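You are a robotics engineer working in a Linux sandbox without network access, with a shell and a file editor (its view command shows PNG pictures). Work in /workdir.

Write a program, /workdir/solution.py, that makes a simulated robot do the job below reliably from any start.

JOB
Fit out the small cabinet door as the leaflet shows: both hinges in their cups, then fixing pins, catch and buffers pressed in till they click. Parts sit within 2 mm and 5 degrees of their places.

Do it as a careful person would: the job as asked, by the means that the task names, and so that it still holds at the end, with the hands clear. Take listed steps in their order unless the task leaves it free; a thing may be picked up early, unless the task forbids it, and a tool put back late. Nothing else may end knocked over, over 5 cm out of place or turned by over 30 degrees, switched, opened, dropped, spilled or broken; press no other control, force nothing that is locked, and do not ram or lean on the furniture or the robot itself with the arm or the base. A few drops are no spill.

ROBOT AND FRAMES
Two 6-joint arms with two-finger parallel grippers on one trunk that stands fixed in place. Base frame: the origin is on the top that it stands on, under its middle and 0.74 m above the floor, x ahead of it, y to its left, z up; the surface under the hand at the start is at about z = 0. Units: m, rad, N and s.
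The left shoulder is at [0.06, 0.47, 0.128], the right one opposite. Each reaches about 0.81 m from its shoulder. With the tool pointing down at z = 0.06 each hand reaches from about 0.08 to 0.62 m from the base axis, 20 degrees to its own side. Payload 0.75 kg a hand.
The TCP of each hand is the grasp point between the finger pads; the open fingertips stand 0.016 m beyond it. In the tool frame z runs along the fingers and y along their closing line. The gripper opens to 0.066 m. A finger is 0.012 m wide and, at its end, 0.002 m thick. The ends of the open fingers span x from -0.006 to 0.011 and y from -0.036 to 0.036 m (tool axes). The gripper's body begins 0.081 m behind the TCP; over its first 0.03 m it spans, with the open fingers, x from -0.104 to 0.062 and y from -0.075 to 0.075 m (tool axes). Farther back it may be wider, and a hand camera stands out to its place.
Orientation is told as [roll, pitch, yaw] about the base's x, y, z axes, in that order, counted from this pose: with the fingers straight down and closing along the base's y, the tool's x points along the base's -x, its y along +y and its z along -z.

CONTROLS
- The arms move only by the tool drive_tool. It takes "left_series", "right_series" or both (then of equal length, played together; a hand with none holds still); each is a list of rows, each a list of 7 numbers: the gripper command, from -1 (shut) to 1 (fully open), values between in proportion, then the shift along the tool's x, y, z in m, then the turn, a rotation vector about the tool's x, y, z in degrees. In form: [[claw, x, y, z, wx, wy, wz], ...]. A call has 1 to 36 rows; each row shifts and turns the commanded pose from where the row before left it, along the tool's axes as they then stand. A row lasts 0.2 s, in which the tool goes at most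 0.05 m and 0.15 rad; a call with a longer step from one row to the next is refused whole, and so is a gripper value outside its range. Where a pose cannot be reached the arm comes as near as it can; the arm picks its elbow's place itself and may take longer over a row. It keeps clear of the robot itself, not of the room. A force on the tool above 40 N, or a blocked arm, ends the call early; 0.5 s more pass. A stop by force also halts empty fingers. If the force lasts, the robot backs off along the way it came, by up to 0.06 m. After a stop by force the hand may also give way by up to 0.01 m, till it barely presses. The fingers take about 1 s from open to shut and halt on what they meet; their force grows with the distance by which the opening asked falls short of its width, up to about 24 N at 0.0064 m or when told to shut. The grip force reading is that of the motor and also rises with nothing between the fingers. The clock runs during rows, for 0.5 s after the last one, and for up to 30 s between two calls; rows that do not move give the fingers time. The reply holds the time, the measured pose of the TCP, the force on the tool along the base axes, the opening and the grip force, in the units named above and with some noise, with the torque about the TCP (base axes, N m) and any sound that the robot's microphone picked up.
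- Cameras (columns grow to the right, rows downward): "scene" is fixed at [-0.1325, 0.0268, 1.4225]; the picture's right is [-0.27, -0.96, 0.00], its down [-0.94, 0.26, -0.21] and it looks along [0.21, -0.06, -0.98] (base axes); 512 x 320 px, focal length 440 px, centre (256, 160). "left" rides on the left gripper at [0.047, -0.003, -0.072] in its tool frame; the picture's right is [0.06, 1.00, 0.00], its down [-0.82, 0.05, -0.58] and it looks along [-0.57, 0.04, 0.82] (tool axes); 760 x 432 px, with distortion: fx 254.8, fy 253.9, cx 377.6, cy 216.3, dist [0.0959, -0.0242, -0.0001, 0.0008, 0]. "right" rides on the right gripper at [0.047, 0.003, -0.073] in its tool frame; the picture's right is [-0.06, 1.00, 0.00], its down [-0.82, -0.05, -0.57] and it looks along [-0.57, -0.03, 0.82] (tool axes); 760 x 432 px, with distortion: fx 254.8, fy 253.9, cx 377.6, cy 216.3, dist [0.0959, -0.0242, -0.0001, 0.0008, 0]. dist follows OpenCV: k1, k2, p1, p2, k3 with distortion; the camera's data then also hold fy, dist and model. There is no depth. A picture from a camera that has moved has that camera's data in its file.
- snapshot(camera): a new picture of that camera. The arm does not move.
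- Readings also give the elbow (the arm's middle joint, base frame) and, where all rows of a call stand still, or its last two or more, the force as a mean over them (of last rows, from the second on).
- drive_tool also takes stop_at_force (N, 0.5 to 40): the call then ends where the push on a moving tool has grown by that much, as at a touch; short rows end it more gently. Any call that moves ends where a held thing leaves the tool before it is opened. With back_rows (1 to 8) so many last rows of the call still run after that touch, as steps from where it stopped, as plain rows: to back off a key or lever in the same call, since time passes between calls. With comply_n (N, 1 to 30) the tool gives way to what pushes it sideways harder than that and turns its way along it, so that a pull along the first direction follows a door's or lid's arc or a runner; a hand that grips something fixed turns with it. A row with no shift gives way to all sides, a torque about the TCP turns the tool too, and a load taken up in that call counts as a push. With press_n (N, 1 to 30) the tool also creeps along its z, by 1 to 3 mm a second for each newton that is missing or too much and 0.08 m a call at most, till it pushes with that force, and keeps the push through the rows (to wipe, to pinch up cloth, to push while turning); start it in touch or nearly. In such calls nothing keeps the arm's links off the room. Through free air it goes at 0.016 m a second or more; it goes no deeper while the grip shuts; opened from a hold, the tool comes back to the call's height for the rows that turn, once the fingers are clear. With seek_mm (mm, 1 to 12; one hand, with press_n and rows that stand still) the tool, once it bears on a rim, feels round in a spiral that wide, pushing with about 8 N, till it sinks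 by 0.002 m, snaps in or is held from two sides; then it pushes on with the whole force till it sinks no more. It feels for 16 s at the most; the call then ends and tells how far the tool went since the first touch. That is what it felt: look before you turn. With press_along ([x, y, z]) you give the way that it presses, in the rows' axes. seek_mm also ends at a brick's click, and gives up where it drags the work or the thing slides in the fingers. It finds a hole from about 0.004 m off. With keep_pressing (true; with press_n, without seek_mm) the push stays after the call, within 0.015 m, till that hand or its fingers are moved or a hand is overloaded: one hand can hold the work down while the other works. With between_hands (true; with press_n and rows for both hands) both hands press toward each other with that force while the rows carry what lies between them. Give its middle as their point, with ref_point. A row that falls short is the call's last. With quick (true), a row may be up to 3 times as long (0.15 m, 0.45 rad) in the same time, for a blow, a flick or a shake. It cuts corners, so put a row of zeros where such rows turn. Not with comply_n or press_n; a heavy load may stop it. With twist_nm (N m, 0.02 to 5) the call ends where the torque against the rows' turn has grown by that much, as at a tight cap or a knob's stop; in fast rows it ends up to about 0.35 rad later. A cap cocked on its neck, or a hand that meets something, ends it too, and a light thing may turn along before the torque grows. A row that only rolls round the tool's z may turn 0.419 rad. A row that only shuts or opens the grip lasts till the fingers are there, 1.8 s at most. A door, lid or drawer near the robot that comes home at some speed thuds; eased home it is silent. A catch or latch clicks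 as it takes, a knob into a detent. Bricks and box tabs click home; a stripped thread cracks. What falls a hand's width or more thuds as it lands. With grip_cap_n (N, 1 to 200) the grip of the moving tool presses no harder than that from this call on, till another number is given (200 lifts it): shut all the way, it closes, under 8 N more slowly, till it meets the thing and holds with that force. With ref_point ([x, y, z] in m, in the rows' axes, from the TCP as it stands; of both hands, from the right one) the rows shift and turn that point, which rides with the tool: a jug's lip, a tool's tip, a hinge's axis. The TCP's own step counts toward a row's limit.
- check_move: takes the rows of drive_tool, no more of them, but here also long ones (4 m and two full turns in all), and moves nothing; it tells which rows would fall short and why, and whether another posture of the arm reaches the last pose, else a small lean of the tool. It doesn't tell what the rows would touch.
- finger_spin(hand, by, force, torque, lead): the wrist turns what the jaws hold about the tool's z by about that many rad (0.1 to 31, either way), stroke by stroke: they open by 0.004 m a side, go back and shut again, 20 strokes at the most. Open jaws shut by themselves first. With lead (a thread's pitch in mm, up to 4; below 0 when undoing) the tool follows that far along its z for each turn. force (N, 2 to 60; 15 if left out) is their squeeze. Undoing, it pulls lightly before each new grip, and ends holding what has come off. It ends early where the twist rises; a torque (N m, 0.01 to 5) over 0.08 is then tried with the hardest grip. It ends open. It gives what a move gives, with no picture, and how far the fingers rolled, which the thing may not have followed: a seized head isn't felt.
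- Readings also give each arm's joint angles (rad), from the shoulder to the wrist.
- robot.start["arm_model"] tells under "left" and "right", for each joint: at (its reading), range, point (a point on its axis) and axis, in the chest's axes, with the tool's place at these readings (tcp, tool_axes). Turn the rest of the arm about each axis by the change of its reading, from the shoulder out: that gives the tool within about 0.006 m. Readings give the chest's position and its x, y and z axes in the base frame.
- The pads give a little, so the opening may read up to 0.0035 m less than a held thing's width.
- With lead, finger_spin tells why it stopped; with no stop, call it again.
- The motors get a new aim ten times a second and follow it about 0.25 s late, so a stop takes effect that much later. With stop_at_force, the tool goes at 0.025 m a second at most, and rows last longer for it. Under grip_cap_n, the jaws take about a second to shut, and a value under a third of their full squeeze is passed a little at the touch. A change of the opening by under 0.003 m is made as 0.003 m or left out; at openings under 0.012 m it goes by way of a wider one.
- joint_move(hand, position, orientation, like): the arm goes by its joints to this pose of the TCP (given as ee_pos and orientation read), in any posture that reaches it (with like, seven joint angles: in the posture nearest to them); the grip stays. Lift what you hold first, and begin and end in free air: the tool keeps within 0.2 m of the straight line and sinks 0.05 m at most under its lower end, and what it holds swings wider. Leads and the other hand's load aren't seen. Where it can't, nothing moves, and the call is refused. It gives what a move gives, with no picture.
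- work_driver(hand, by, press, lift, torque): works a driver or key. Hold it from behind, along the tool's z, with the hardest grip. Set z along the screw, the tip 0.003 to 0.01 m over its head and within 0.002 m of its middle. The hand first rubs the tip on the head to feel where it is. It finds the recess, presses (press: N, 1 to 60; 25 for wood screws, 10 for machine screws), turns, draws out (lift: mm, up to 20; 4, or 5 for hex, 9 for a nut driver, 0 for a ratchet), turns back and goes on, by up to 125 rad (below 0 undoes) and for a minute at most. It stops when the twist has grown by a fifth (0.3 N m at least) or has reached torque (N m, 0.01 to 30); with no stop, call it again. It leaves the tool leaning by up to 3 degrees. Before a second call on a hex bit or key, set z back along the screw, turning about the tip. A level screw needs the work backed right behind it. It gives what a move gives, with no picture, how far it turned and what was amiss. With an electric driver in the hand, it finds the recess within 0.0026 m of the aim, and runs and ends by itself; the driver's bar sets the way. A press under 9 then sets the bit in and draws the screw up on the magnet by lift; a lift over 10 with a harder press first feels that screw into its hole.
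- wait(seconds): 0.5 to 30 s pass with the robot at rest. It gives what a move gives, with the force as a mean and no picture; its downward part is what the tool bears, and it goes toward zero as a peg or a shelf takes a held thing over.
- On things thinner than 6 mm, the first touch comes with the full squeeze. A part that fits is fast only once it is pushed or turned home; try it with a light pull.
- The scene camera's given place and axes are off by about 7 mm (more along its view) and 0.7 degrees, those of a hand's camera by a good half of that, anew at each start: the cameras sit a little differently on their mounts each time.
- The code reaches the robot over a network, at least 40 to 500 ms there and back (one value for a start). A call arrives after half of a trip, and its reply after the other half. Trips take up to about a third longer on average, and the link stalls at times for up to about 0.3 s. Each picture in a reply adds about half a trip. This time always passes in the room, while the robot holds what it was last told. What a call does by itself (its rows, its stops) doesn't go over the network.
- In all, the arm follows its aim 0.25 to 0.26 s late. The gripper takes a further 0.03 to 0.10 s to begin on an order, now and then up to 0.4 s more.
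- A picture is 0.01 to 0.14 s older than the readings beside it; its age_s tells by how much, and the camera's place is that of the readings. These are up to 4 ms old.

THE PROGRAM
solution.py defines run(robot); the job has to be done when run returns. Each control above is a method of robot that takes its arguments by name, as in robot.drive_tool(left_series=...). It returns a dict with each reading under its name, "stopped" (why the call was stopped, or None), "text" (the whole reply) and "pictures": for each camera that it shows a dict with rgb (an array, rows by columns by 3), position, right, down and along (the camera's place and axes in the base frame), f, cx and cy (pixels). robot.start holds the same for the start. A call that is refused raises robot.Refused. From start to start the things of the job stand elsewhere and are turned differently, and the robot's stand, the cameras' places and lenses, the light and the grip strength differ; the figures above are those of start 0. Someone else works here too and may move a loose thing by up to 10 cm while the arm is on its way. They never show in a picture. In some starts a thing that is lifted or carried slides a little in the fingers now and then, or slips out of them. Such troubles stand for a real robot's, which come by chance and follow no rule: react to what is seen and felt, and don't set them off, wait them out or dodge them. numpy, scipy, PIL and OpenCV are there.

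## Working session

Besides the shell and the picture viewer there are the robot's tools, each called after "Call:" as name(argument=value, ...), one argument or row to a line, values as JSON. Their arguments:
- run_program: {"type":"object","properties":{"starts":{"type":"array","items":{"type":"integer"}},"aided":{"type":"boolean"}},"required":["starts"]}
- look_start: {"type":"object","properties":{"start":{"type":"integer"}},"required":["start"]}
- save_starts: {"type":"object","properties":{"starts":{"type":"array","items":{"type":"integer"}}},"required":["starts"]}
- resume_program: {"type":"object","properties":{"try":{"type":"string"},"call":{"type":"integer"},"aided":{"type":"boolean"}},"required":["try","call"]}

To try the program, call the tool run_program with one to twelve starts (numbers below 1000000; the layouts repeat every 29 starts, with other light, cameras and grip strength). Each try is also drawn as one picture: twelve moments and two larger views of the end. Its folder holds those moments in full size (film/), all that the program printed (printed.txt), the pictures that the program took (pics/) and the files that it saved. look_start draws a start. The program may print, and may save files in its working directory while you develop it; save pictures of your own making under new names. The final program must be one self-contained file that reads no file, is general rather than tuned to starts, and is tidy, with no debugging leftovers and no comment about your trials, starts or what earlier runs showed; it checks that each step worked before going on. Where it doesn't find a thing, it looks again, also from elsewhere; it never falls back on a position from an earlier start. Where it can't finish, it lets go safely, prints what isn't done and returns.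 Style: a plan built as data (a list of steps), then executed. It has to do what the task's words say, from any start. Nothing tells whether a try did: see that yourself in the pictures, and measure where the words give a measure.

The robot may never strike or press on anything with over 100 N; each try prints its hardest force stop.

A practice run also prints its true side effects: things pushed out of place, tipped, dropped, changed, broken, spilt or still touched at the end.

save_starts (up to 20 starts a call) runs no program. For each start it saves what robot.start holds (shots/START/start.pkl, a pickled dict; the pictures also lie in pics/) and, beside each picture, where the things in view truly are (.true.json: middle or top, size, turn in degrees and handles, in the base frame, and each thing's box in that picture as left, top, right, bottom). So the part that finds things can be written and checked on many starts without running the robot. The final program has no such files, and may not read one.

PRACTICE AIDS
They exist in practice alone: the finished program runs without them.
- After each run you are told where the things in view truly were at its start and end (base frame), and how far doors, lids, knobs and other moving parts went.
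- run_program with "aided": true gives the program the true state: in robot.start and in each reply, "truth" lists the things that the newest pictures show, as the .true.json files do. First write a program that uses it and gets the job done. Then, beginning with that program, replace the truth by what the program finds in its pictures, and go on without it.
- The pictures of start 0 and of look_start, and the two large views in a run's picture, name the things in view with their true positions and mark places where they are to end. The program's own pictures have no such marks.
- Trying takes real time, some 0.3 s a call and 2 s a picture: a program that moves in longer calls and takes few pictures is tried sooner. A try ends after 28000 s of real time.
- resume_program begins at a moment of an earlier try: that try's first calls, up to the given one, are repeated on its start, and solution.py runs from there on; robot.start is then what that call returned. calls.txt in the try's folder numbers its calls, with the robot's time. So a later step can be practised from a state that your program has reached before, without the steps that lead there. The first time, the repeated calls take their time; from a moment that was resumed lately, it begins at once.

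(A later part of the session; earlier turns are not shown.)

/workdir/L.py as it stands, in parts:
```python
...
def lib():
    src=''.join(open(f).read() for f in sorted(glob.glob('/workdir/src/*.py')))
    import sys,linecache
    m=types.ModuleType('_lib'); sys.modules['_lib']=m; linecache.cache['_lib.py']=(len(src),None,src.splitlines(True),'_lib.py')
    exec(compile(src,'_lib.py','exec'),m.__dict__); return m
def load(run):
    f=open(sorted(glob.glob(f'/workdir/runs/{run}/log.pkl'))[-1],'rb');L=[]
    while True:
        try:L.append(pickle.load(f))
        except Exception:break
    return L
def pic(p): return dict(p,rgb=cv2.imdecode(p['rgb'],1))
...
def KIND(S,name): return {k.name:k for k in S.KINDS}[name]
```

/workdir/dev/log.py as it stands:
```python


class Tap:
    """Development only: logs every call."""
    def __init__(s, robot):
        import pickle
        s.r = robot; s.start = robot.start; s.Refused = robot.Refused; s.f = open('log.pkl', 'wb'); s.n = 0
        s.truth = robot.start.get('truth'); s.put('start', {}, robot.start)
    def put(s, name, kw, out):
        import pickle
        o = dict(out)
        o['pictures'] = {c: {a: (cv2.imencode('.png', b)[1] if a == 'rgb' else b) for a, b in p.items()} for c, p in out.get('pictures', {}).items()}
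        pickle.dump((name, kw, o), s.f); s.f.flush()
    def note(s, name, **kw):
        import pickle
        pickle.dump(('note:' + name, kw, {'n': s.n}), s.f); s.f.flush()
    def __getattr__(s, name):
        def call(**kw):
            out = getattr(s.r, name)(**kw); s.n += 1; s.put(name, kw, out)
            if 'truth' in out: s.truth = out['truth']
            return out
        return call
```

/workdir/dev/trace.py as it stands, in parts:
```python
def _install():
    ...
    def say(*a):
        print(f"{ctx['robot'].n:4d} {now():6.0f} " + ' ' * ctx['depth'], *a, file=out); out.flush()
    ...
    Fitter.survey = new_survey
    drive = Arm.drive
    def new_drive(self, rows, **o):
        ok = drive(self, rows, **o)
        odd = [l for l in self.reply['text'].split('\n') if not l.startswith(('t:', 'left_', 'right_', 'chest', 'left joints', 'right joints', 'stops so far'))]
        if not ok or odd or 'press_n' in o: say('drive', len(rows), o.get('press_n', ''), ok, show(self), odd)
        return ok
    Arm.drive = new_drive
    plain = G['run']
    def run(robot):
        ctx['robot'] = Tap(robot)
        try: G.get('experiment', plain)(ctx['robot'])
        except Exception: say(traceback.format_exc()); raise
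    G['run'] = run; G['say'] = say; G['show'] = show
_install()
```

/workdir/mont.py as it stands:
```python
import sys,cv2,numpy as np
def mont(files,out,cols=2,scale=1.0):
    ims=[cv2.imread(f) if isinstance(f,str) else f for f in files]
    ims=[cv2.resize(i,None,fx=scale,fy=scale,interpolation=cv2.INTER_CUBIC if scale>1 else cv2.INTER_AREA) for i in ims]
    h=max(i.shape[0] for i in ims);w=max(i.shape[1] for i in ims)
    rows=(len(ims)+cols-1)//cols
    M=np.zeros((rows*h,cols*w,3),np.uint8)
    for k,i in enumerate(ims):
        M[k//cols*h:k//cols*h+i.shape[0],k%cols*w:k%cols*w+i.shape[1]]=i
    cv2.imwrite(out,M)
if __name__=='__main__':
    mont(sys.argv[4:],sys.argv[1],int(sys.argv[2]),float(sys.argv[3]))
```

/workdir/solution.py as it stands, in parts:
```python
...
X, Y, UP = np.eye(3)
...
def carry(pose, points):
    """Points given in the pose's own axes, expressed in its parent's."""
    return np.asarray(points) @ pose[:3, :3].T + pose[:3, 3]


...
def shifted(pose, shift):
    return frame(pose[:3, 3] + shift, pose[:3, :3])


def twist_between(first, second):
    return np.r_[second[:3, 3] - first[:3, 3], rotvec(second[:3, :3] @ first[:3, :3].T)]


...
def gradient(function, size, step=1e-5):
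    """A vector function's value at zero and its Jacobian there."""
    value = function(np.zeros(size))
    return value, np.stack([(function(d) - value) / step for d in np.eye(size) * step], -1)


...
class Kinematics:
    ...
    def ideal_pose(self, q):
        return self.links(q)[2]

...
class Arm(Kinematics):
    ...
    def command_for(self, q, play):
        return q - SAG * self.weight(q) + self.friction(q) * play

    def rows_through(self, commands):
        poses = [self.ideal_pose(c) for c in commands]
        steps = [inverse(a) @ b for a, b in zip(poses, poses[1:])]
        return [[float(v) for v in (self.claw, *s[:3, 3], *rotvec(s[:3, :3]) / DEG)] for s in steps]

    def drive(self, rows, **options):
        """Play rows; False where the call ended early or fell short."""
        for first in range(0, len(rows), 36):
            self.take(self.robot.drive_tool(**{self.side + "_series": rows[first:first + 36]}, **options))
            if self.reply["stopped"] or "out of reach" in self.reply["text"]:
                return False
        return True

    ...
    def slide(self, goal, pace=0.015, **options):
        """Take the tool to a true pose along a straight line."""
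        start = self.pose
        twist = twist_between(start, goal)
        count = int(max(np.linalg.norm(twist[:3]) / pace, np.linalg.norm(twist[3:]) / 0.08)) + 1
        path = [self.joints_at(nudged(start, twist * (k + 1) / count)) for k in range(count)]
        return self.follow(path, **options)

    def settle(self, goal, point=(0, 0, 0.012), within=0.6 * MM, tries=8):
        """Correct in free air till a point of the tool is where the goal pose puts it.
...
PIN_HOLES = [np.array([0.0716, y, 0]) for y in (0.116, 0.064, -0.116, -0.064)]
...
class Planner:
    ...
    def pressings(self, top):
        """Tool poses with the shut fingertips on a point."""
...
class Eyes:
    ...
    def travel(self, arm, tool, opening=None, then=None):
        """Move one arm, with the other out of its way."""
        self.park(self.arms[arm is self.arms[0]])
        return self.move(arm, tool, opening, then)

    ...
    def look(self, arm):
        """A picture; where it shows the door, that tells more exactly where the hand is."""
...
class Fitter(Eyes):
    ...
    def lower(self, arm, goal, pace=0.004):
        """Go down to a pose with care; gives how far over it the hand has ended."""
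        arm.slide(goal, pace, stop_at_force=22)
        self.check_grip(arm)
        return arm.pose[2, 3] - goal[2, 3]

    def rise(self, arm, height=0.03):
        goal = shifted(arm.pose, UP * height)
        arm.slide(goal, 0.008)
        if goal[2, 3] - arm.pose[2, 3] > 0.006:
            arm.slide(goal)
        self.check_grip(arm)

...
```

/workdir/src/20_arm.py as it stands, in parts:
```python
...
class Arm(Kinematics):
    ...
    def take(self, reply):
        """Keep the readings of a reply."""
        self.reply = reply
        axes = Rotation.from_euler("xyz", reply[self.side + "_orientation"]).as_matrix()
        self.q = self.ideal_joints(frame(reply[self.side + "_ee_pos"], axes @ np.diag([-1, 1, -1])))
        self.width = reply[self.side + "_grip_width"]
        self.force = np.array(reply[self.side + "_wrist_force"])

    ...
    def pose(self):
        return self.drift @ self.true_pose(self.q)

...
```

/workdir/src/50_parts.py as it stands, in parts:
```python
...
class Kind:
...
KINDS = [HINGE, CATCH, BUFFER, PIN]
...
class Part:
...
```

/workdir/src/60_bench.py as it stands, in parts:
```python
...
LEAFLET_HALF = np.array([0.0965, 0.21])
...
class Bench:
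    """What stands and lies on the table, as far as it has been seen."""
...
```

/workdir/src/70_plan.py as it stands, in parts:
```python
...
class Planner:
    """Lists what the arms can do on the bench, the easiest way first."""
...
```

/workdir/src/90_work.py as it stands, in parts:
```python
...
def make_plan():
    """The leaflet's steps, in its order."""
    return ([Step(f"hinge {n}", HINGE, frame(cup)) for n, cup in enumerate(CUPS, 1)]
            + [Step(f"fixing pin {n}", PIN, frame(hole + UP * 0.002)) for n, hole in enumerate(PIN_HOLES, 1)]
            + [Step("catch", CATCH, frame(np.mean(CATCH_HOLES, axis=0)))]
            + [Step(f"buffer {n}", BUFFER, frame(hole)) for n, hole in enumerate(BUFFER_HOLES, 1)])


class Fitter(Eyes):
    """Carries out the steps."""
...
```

View /workdir/v/m.png

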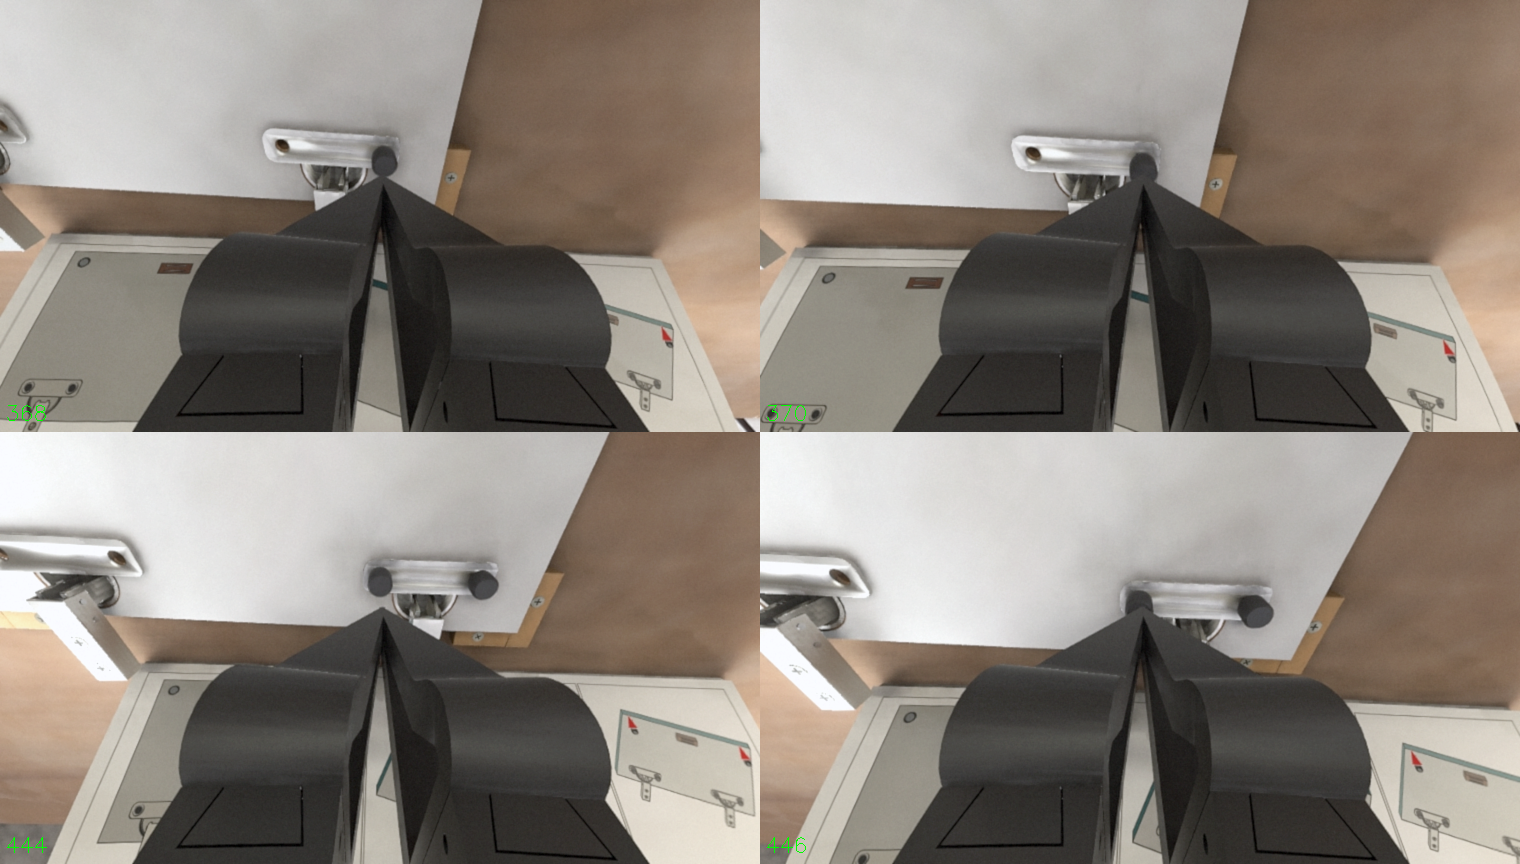

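```bash
cd /workdir && cat > dev/state.py <<'E'


def dump_state(robot, state):
    import io, pickle, zlib
    G = globals()
    class P(pickle.Pickler):
        def persistent_id(s, o):
            if o is robot: return ('robot', '')
            if isinstance(o, Kind): return ('kind', o.name)
            if isinstance(o, type) and G.get(o.__name__) is o and o.__module__ == Kind.__module__: return ('class', o.__name__)
    bench = state[0].bench; votes = bench.votes; bench.votes = votes.astype(np.float16)
    f = io.BytesIO(); P(f).dump(state); bench.votes = votes
    return zlib.compress(f.getvalue())


def load_state(robot, blob):
    import io, pickle, zlib
    G = globals()
    class U(pickle.Unpickler):
        def persistent_load(s, p):
            return robot if p[0] == 'robot' else {k.name: k for k in KINDS}[p[1]] if p[0] == 'kind' else G[p[1]]
    state = U(io.BytesIO(zlib.decompress(blob))).load()
    state[0].bench.votes = state[0].bench.votes.astype(float)
    return state
E
cat > old_state.py <<'E'
"""old_state.py run call: state of an older run without checkpoints -> dev/blob.py"""
from L import *
import sys,base64
S=lib(); exec(open('dev/state.py').read(),S.__dict__)
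L=load(sys.argv[1]); N=int(sys.argv[2])
start=dict(L[0][2]); start['pictures']={c:pic(p) for c,p in start['pictures'].items()}
robot=types.SimpleNamespace(start=start); f=S.Fitter(robot)
b=[kw for n,kw,o in L if n=='note:bench' and o['n']<=N][-1]
f.bench=S.Bench(b['door'],f.arms); f.planner=S.Planner(f.bench,f.arms)
f.bench.leaflet,f.bench.leaflet_width=b['leaflet'],S.LEAFLET_HALF[1]; f.bench.from_racks=b['racks'].astype(np.float32); f.bench.from_walls=b['walls'].astype(np.float32)
v=[kw for n,kw,o in L if n=='note:view' and o['n']<=N][-1]
f.bench.fitted=[S.Part(KIND(S,k),p,1.0) for k,p in v['fitted']]
f.bench.loose=[S.Part(KIND(S,k),p,m) for k,p,m in b['loose'] if k in ('buffer','catch')]
calls=[x for x in L if not x[0].startswith('note')]
last=[o for n,kw,o in calls[:N+1] if n=='drive_tool'][-1]
for a,c,w in zip(f.arms,b['cal'],b['white']):
    a.calibration,a.white=c,w; a.take({k:x for k,x in last.items() if k not in('truth','pictures')}); a.opening=0 if a.width<0.004 else a.width
print([p.kind.name for p in f.bench.fitted],[a.pose[:3,3] for a in f.arms])
open('dev/blob.py','w').write('\nimport base64\nBLOB = base64.b64decode(%r)\n'%base64.b64encode(S.dump_state(robot,(f,S.make_plan()))).decode())
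E
awk '$1>=608 && $1<=616' runs/012_start10/trace.txt | cut -c1-160; python3 old_state.py 012_start10 611; ls -la dev/blob.py
python3 - <<'E'
from L import *
L=load('012_start10'); calls=[x for x in L if not x[0].startswith('note')]
for n in (376,377,378): print(calls[n][1].keys(), calls[n][2]['text'])
E
```

```text
 608    808    lower(right[403.9 -85.3 58.1] w0.0 F[2.2, 1.5, -0.5], [403.7 -85.9 49.0] az-0 t0, 0.0020) -> 0.0042 right[404.6 -84.3 53.2] w0.0 F[0.0, 0.3, 6.9]
 609    811    drive 10 25 True right[404.4 -81.7 51.6] w0.0 F[-5.3, -2.9, 25.3] []
 611    813   press -> 0.0056 
 611    813  fit(catch)
 611    813   inspect(catch@[207.6 -320.0 8.0] m0.93 yaw36 zx[1.0, 0.02, -0.01])
 614    818    moved right [238.6 -322.4 86.6] az5 t12
 615    818    look right[240.7 -323.5 85.2] w66.0 F[2.2, 1.4, -0.6] drift [0.0 0.0 0.0]
 615    818    found catch@[207.8 -320.3 7.5] m1.00 yaw36 zx[1.0, 0.01, 0.07]; buffer@[192.1 -433.8 7.5] m0.94 yaw-5 zx[1.0, 0.02, -0.02]
 615    818    measure(catch@[207.8 -320.3 7.5] m1.00 yaw36 zx[1.0, 0.01, 0.07], )
['hinge', 'hinge', 'pin', 'pin', 'pin', 'pin'] [array([0.3 , 0.4 , 0.23]), array([ 0.4 , -0.08,  0.08])]
-rw-r--r-- 1 agent agent 487423 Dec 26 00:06 dev/blob.py
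dict_keys(['left_series', 'stop_at_force']) t: 511.1
left_ee_pos: [0.4027, 0.0874, 0.0535]
left_orientation: [-0.04, 0.0, 0.007]
left_wrist_force: [-0.7, -0.8, 7.2]
left_ft_torque: [0.12, 0.13, -0.03]
left_grip_width: 0.0
left_grip_force: 20.7
left_joint angles: [0.829, 0.609, 0.0, 1.255, 0.03, 1.248, 0.827]
left_elbow: [0.209, 0.3069, 0.3401]
right_ee_pos: [0.2954, -0.4031, 0.2296]
right_orientation: [-0.003, 0.011, 0.167]
right_wrist_force: [1.1, 0.5, -0.4]
right_ft_torque: [0.02, -0.01, 0.01]
right_grip_width: 0.066
right_grip_force: 0.1
right_joint angles: [0.278, -0.37, 0.0, 1.941, -0.002, 1.583, 0.11]
right_elbow: [0.0091, -0.4849, 0.429]
left joints allow a turn about the tool's z of: [3.84, -2.094]
chest position: [-0.0001, -0.0, 0.128]
chest axes: [[1.0, 0.0, 0.0001], [0.0, 1.0, 0.0], [-0.0001, 0.0, 1.0]]
dict_keys(['left_series', 'press_n', 'press_along']) t: 513.7
left_ee_pos: [0.4029, 0.0843, 0.0513]
left_orientation: [-0.059, -0.012, 0.005]
left_wrist_force: [-5.4, 4.3, 24.9]
left_mean force: [-4.2, 2.77, 22.76]
left_ft_torque: [0.29, 0.34, -0.04]
left_grip_width: 0.0
left_grip_force: 20.3
left_joint angles: [0.833, 0.604, 0.0, 1.272, 0.033, 1.213, 0.824]
left_elbow: [0.2079, 0.3081, 0.3409]
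right_ee_pos: [0.2954, -0.4031, 0.2297]
right_orientation: [-0.003, 0.011, 0.167]
right_wrist_force: [-0.1, -1.1, 1.2]
right_mean force: [0.64, 0.35, -0.12]
right_ft_torque: [0.0, 0.05, 0.01]
right_grip_width: 0.066
right_grip_force: 0.1
right_joint angles: [0.278, -0.37, 0.0, 1.941, -0.002, 1.583, 0.11]
right_elbow: [0.0091, -0.4849, 0.429]
left joints allow a turn about the tool's z of: [3.84, -2.094]
chest position: [-0.0001, -0.0, 0.128]
chest axes: [[1.0, 0.0, 0.0003], [0.0, 1.0, 0.0001], [-0.0003, -0.0001, 1.0]]
dict_keys(['left_series']) t: 515.0
left_ee_pos: [0.4015, 0.0868, 0.0636]
left_orientation: [-0.042, 0.0, 0.002]
left_wrist_force: [0.2, 0.1, -2.2]
left_ft_torque: [-0.1, -0.05, 0.0]
left_grip_width: 0.0
left_grip_force: 20.6
left_joint angles: [0.833, 0.597, 0.0, 1.243, 0.03, 1.271, 0.826]
left_elbow: [0.2069, 0.309, 0.343]
right_ee_pos: [0.2954, -0.4032, 0.2297]
right_orientation: [-0.003, 0.011, 0.167]
right_wrist_force: [0.0, 0.9, -1.0]
right_ft_torque: [-0.01, 0.01, -0.01]
right_grip_width: 0.066
right_grip_force: 0.0
right_joint angles: [0.278, -0.37, 0.0, 1.941, -0.002, 1.583, 0.11]
right_elbow: [0.0091, -0.4849, 0.429]
left joints allow a turn about the tool's z of: [3.84, -2.094]
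chest position: [-0.0001, -0.0, 0.128]
chest axes: [[1.0, 0.0, 0.0], [0.0, 1.0, 0.0], [0.0, 0.0, 1.0]]
```

```bash
cd /workdir && cat > dev/e6.py <<'E'


def experiment(robot):
    f, plan = load_state(robot, BLOB)
    for a in f.arms: a.take(robot.start)
    def jac(arm, q, point=(0.003, 0, 0.016)):
        return gradient(lambda d: np.r_[carry(arm.ideal_pose(q + d), point), twist_between(arm.ideal_pose(q), arm.ideal_pose(q + d))[3:]], 6)[1]
    def pin(top):
        ts = [t for t in robot.truth if t['name'] == 'fixing pin' and np.linalg.norm(np.array(t['centre'][:2]) - top[:2]) < 0.012]
        return [(t['centre'], t['tilt'], t['foot_top_z']) for t in ts]
    for index, mode in ((0, 'door'), (0, 'model'), (2, 'model'), (3, 'model'), (1, 'model')):
        top = carry(f.bench.door, PIN_HOLES[index] + UP * 0.0185)
        if mode == 'door': top = carry(f.bench.door, np.array([0.04, 0.116, 0]))
        for _, arm, tool in f.planner.pressings(top)[:12]:
            if f.travel(arm, shifted(tool, UP * 0.025), 0.0, tool): break
        f.look(arm); arm.slide(shifted(tool, UP * 0.008)); f.look(arm)
        arm.settle(shifted(tool, UP * 0.004), (0.003, 0, 0.016))
        f.lower(arm, shifted(tool, UP * -0.002), 0.002)
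        q0 = arm.q; c = arm.command_for(q0, arm.play); J = jac(arm, q0); C = np.array([3.2, 3.2, 2.2, 25, 25, 25]) * 1e-3
        total = np.zeros(6)
        for k in range(14):
            d = C * (J.T @ np.r_[0, 0, -4.0, 0, 0, 0])
            ok = arm.drive(arm.rows_through([c, c + d / 2, c + d, c + d])); c = c + d; total += d
            tau = jac(arm, arm.q, (0, 0, 0)).T @ np.r_[arm.force, arm.reply[arm.side + '_ft_torque']]
            say(mode, k, ((carry(arm.pose, (0.003, 0, 0.016)) - top) * 1000).round(1), 'F', arm.force, 'lag', ((total - (arm.q - q0)) * 1000).round(0), 'tau', tau.round(2), pin(top))
            if not ok or arm.force[2] > 34 or 'heard' in arm.reply['text']: break
        arm.drive(arm.rows_through([c, c - total / 2, c - total]))
        f.rise(arm); f.look(arm); say('after', pin(top))
E
cat > mk.sh <<'E'
#!/bin/sh
# dev build: library + logging (+ optional files); "final" builds the plain program
cd /workdir
if [ "$1" = final ]; then cat src/*.py > solution.py; else cat src/*.py dev/log.py dev/state.py "$@" dev/trace.py > solution.py; fi
python3 -c "import ast;ast.parse(open('solution.py').read())" && wc -l solution.py
E
python3 - <<'E'
s=open('/workdir/dev/trace.py').read()
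s=s.replace("""    plain = G['run']
""","""    plain = G['run']
    if 'BLOB' in G:
        load = G['load_state']
        def new_load(robot, blob):
            state = load(robot, blob); ctx['fitter'] = state[0]; return state
        G['load_state'] = new_load
""")
open('/workdir/dev/trace.py','w').write(s)
E
./mk.sh dev/blob.py dev/e6.py
```

```text
1778 solution.py
```

Call:
resume_program(
  try="012_start10",
  call=611,
  aided=true,
)

```text
start 10: the program ran to its end; ended at 937 s after 111 calls; force stops 1, the hardest at 42 N; side effects: none; picture: runs/013_start10/film.png
truly, at the start (base frame, m): pin-on hinge middle [0.373, 0.217, 0.015], turned 29.0 degrees; pin-on hinge middle [0.41, 0.355, 0.015], turned -22.0 degrees; fixing pin middle [0.361, -0.378, 0.006], turned -85.0 degrees; fixing pin middle [0.073, -0.071, 0.006], turned -97.0 degrees; fixing pin middle [0.402, -0.351, 0.006], turned 1.0 degrees; door buffer middle [0.186, -0.112, 0.008], turned -21.0 degrees; door buffer middle [0.189, -0.435, 0.008], turned -6.0 degrees; press-in catch middle [0.205, -0.322, 0.008], turned -54.0 degrees; small cabinet door middle [0.33, -0.025, 0.009], turned -90.0 degrees; cabinet door leaflet middle [0.574, 0.086, 0.133], turned -90.0 degrees
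truly, at the end (base frame, m): pin-on hinge middle [0.431, 0.065, 0.022], turned -90.0 degrees; pin-on hinge middle [0.431, -0.115, 0.022], turned -90.0 degrees; fixing pin middle [0.401, 0.039, 0.019], turned -146.0 degrees; fixing pin middle [0.401, -0.089, 0.02], turned 167.0 degrees; fixing pin middle [0.402, 0.091, 0.02], turned 77.0 degrees; fixing pin middle [0.401, -0.141, 0.019], turned -104.0 degrees; door buffer middle [0.186, -0.112, 0.008], turned -21.0 degrees; door buffer middle [0.189, -0.435, 0.008], turned -6.0 degrees; press-in catch middle [0.205, -0.322, 0.008], turned -54.0 degrees; small cabinet door middle [0.33, -0.025, 0.009], turned -90.0 degrees; cabinet door leaflet middle [0.574, 0.086, 0.133], turned -90.0 degrees
```

```bash
cd /workdir && grep -v "look\|moved\|settle" runs/013_start10/trace.txt | cut -c1-250
```

```text
   0    813  pressings([367.6 93.9 18.0]) -> <194:<3:1.0000 left[298.2 400.1 229.4] w19.8 F[1.6, -0.2, -0.9]>> 0.4s
  10    826  lower(left[370.9 93.3 37.6] w0.0 F[2.9, -1.8, -0.9], [370.6 93.9 32.0] az-0 t0, 0.0020) -> 0.0027 left[371.3 92.9 34.7] w0.0 F[0.5, 0.0, 1.3]
  11    827  door 0 [ 0.7 -0.8 -0.8] F [-0.5  1.3  7.7] lag [-0.  5. -0.  1.  5. -3.] tau [ 0.25 -3.61 -1.7   0.01  0.29 -0.03] []
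  12    828  door 1 [ 0.7 -0.8 -0.9] F [-0.9  0.2 14.4] lag [ 1. 11.  1. -3.  6. -2.] tau [-0.31 -6.87 -3.67 -0.18  0.24  0.03] []
  13    829  door 2 [ 0.7 -0.8 -0.9] F [ 0.1  0.  13.7] lag [ 0. 18.  4.  1.  7. -5.] tau [ 0.03 -6.71 -3.83 -0.1  -0.03  0.01] []
  14    830  door 3 [ 0.7 -0.9 -0.9] F [ 2.4 -2.4 15.6] lag [ 0. 26.  3.  2. 11. -5.] tau [ 0.15 -7.98 -5.44 -0.09 -0.73  0.02] []
  15    832  door 4 [ 0.7 -0.9 -1. ] F [ 1.3 -2.5 18.1] lag [ 0. 32.  5.  2. 12. -3.] tau [-0.24 -9.19 -5.98 -0.28 -0.65 -0.04] []
  16    833  door 5 [ 0.7 -0.9 -1. ] F [-0.9 -0.3 20.8] lag [ 0. 38.  8.  3. 13. -3.] tau [-4.60e-01 -1.02e+01 -5.74e+00 -3.10e-01 -1.00e-02  2.00e-02] []
  17    834  door 6 [ 0.7 -0.9 -1. ] F [ 0.6 -2.2 22.1] lag [ 0. 45. 10.  3. 13. -2.] tau [ -0.42 -11.14  -6.95  -0.44  -0.58  -0.05] []
  18    835  door 7 [ 0.7 -0.9 -1.1] F [ 0.2 -1.8 24.8] lag [ 0. 51. 12.  4. 14. -2.] tau [-4.80e-01 -1.24e+01 -7.51e+00 -4.30e-01 -4.60e-01 -1.00e-02] []
  19    836  door 8 [ 0.6 -0.9 -1.1] F [ 1.  -1.5 25.9] lag [ 1. 56. 16.  3. 12. -1.] tau [-9.000e-02 -1.297e+01 -7.910e+00 -3.100e-01 -5.200e-01 -1.000e-02] []
  20    838  door 9 [ 0.6 -0.9 -1.2] F [ 0.7 -2.4 27.4] lag [ 1. 63. 19.  4. 13. -1.] tau [ -0.43 -13.82  -8.54  -0.47  -0.69  -0.05] []
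  21    839  door 10 [ 0.6 -0.9 -1.2] F [ 0.6 -1.6 34. ] lag [ 1. 69. 21.  5. 13. -1.] tau [-2.700e-01 -1.693e+01 -1.011e+01 -3.700e-01 -5.000e-01 -1.000e-02] []
  22    840  drive 3  False left[371.2 93.0 33.3] w0.7 F[1.0, -1.2, 4.8] ['stopped in row 3 (left hand): the force on the tool passed its limit at 42 N (the readings are from after the stop); the commanded pose is now the measured one']
  22    840  door 11 [ 0.6 -0.9 -0.7] F [ 1.  -1.2  4.8] lag [ 2. 77. 23.  3. 14.  0.] tau [ 0.01 -2.36 -1.7  -0.04 -0.19 -0.  ] []
  25    842  after []
  25    842  pressings([399.2 94.1 36.5]) -> <159:<3:1.0000 left[379.7 79.6 117.6] w0.0 F[-0.6, 0.1, -2.4]>> 0.4s
  34    851  lower(left[402.4 94.1 57.2] w0.0 F[-0.9, 0.3, -2.3], [402.2 94.1 50.5] az-0 t0, 0.0020) -> 0.0024 left[403.8 93.7 52.9] w0.0 F[1.0, -0.9, 1.2]
  35    852  model 0 [ 0.5  0.2 -1.9] F [-0.4  1.1  4.4] lag [ 1.  6. -5. -1.  5.  2.] tau [ 0.17 -2.21 -1.01  0.05  0.16  0.06] [([0.401, 0.091, 0.024], 1, [0.012, 0.035])]
  36    853  model 1 [ 0.4  1.1 -1.9] F [-1.7  1.9  6. ] lag [ 2. 13. -3. -4.  3.  2.] tau [ 0.02 -2.99 -1.12 -0.03  0.37 -0.01] [([0.401, 0.091, 0.024], 1, [0.012, 0.035])]
  37    854  model 2 [ 0.7  0.5 -2.7] F [ 0.7 -1.4 12.8] lag [ 3. 18. -0. -4.  7.  4.] tau [-0.23 -6.55 -4.04 -0.15 -0.23  0.01] [([0.401, 0.091, 0.023], 0, [0.012, 0.035])]
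  38    856  drive 3  True left[402.5 95.3 46.6] w0.0 F[0.3, 2.1, 10.4] ['heard: snap']
  38    856  model 3 [ 0.3  1.4 -5.9] F [ 0.3  2.1 10.4] lag [ 3. 17.  4. -6.  4.  4.] tau [ 0.86 -5.36 -2.76  0.3   0.1  -0.02] [([0.401, 0.091, 0.02], 2, [0.008, 0.032])]
  41    858  after [([0.401, 0.091, 0.02], 1, [0.008, 0.031])]
  41    858  pressings([401.1 -137.9 36.5]) -> <155:<3:1.0000 right[301.0 -401.1 234.6] w0.0 F[1.6, 0.7, 1.6]>> 0.4s
  55    874  lower(right[404.3 -137.6 56.7] w0.0 F[-0.6, -1.0, -0.2], [404.1 -137.9 50.5] az-0 t0, 0.0020) -> 0.0007 right[403.5 -137.7 51.2] w0.0 F[0.8, 1.8, 4.0]
  56    876  model 0 [-0.5  1.1 -1.9] F [-0.6  0.1 12.2] lag [ 1.  6. -0. -5.  8.  3.] tau [ 0.22 -5.72 -3.21  0.16  0.16  0.01] [([0.401, -0.14, 0.023], 4, [0.011, 0.035])]
  57    877  model 1 [-0.6  1.1 -1.9] F [-0.8 -0.3 12.7] lag [ 1. 13.  2. -5.  7.  3.] tau [ 0.17 -5.98 -3.27  0.14  0.19 -0.01] [([0.401, -0.14, 0.023], 4, [0.011, 0.035])]
  58    878  model 2 [-0.9  0.2 -4.1] F [-1.7 -1.3 10.4] lag [-0. 16.  1. -1.  9.  3.] tau [ 0.1  -4.81 -2.24  0.13  0.42  0.01] [([0.401, -0.141, 0.021], 2, [0.009, 0.032])]
  59    879  drive 3  True right[403.3 -138.4 47.1] w0.0 F[1.7, 1.3, 12.1] ['heard: snap']
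  59    879  model 3 [-0.9 -0.6 -5.4] F [ 1.7  1.3 12.1] lag [ 2. 21. -0. -3. 12.  6.] tau [-0.08 -5.82 -3.9  -0.11 -0.3  -0.03] [([0.401, -0.141, 0.019], 0, [0.008, 0.031])]
  62    882  after [([0.401, -0.141, 0.019], 0, [0.008, 0.031])]
  62    882  pressings([400.7 -85.9 36.5]) -> <166:<3:1.0000 right[404.1 -137.7 81.0] w0.0 F[-0.5, -0.9, -2.2]>> 0.4s
  76    896  lower(right[404.5 -85.4 57.9] w0.0 F[-1.6, -1.4, 0.1], [403.7 -85.9 50.5] az-0 t0, 0.0020) -> 0.0038 right[405.3 -83.9 54.3] w0.0 F[4.0, 4.4, -0.4]
  77    897  model 0 [ 1.2  1.3 -0.3] F [3.9 5.5 1.6] lag [ 3.  8. -8. -7.  9.  7.] tau [ 0.41 -1.23 -2.24  0.17 -1.24  0.02] [([0.401, -0.088, 0.024], 4, [0.012, 0.036])]
  78    898  model 1 [ 1.1  1.  -0.3] F [1.5 2.2 0.4] lag [ 3. 16. -7. -8.  9.  7.] tau [ 0.18 -0.48 -0.93  0.13 -0.6   0.01] [([0.401, -0.088, 0.024], 4, [0.012, 0.036])]
  79    899  model 2 [ 0.8  0.3 -0.3] F [0.8 0.5 2. ] lag [  3.  26. -11.  -6.  14.   7.] tau [-0.1  -1.17 -0.91  0.01 -0.26 -0.03] [([0.401, -0.089, 0.024], 2, [0.012, 0.036])]
  80    901  model 3 [ 0.6 -0.5 -0.6] F [-1.  -0.9  2.9] lag [ 4. 32. -9. -6. 11.  3.] tau [ 0.11 -1.51 -0.58  0.    0.15 -0.04] [([0.401, -0.089, 0.024], 1, [0.013, 0.036])]
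  81    902  model 4 [ 0.8 -0.4 -0.8] F [2.3 2.9 9.7] lag [ 4. 39. -6. -7. 12.  4.] tau [ 0.14 -5.15 -3.72  0.05 -0.62  0.  ] [([0.401, -0.089, 0.024], 1, [0.013, 0.036])]
  82    903  model 5 [ 0.8 -0.3 -0.9] F [1.3 1.5 9.1] lag [ 4. 45. -3. -7. 12.  4.] tau [ 0.03 -4.69 -3.05  0.06 -0.26  0.  ] [([0.401, -0.089, 0.024], 1, [0.012, 0.036])]
  83    904  model 6 [ 0.8 -0.1 -1.3] F [ 2.5  1.5 12.6] lag [ 3. 51. -2. -5. 14.  2.] tau [-0.45 -6.57 -4.31 -0.11 -0.44  0.02] [([0.401, -0.089, 0.023], 0, [0.012, 0.035])]
  84    905  model 7 [ 0.7 -1.  -1.3] F [ 1.3  1.  12.7] lag [ 5. 58.  0. -8. 11.  5.] tau [-0.12 -6.59 -4.06 -0.05 -0.26 -0.03] [([0.401, -0.089, 0.023], 2, [0.012, 0.035])]
  85    906  drive 3  True right[404.4 -87.7 48.0] w0.0 F[3.2, 1.4, 11.3] ['heard: snap']
  85    906  model 8 [ 0.7 -1.8 -4.5] F [ 3.2  1.4 11.3] lag [ 6. 62. -3. -7. 17.  4.] tau [-0.73 -6.02 -4.12 -0.25 -0.6   0.01] [([0.401, -0.09, 0.02], 4, [0.009, 0.032])]
  88    909  after [([0.401, -0.089, 0.02], 3, [0.009, 0.032])]
  88    909  pressings([399.6 42.1 36.5]) -> <165:<3:1.0000 left[301.9 398.9 230.1] w0.0 F[3.1, -0.5, 1.0]>> 0.5s
 104    930  lower(left[402.8 41.5 60.1] w0.0 F[1.3, -2.4, -1.9], [402.6 42.1 50.5] az-0 t0, 0.0020) -> 0.0022 left[404.1 41.5 52.7] w0.0 F[0.9, -2.1, 7.9]
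 105    931  model 0 [ 0.8 -0.5 -0.8] F [ 0.6 -0.7 11.4] lag [ 0.  8. -3.  2.  4.  0.] tau [ 0.02 -6.2  -3.49 -0.09 -0.07 -0.01] [([0.402, 0.038, 0.024], 7, [0.012, 0.037])]
 106    932  model 1 [ 0.3  0.9 -2.1] F [-4.6  4.1 10.1] lag [ 0. 13.  0.  1. -1.  0.] tau [-0.56 -5.09 -1.49 -0.35  1.2  -0.02] [([0.402, 0.039, 0.023], 3, [0.011, 0.035])]
 107    933  model 2 [ 0.4  1.2 -2.8] F [ 0.1 -0.7 14.1] lag [-0. 20. -0.  2.  2. -0.] tau [-0.22 -7.6  -4.14 -0.24  0.06  0.01] [([0.402, 0.039, 0.023], 2, [0.011, 0.034])]
 108    934  drive 3  True left[402.8 44.4 45.9] w0.3 F[-0.7, -0.5, 13.6] ['heard: snap']
 108    934  model 3 [ 0.   2.4 -6.6] F [-0.7 -0.5 13.6] lag [-0. 22. -1.  1.  4. -0.] tau [-0.45 -7.34 -3.89 -0.3   0.13 -0.02] [([0.401, 0.039, 0.019], 1, [0.007, 0.031])]
 111    937  after [([0.401, 0.039, 0.019], 1, [0.007, 0.031])]
```

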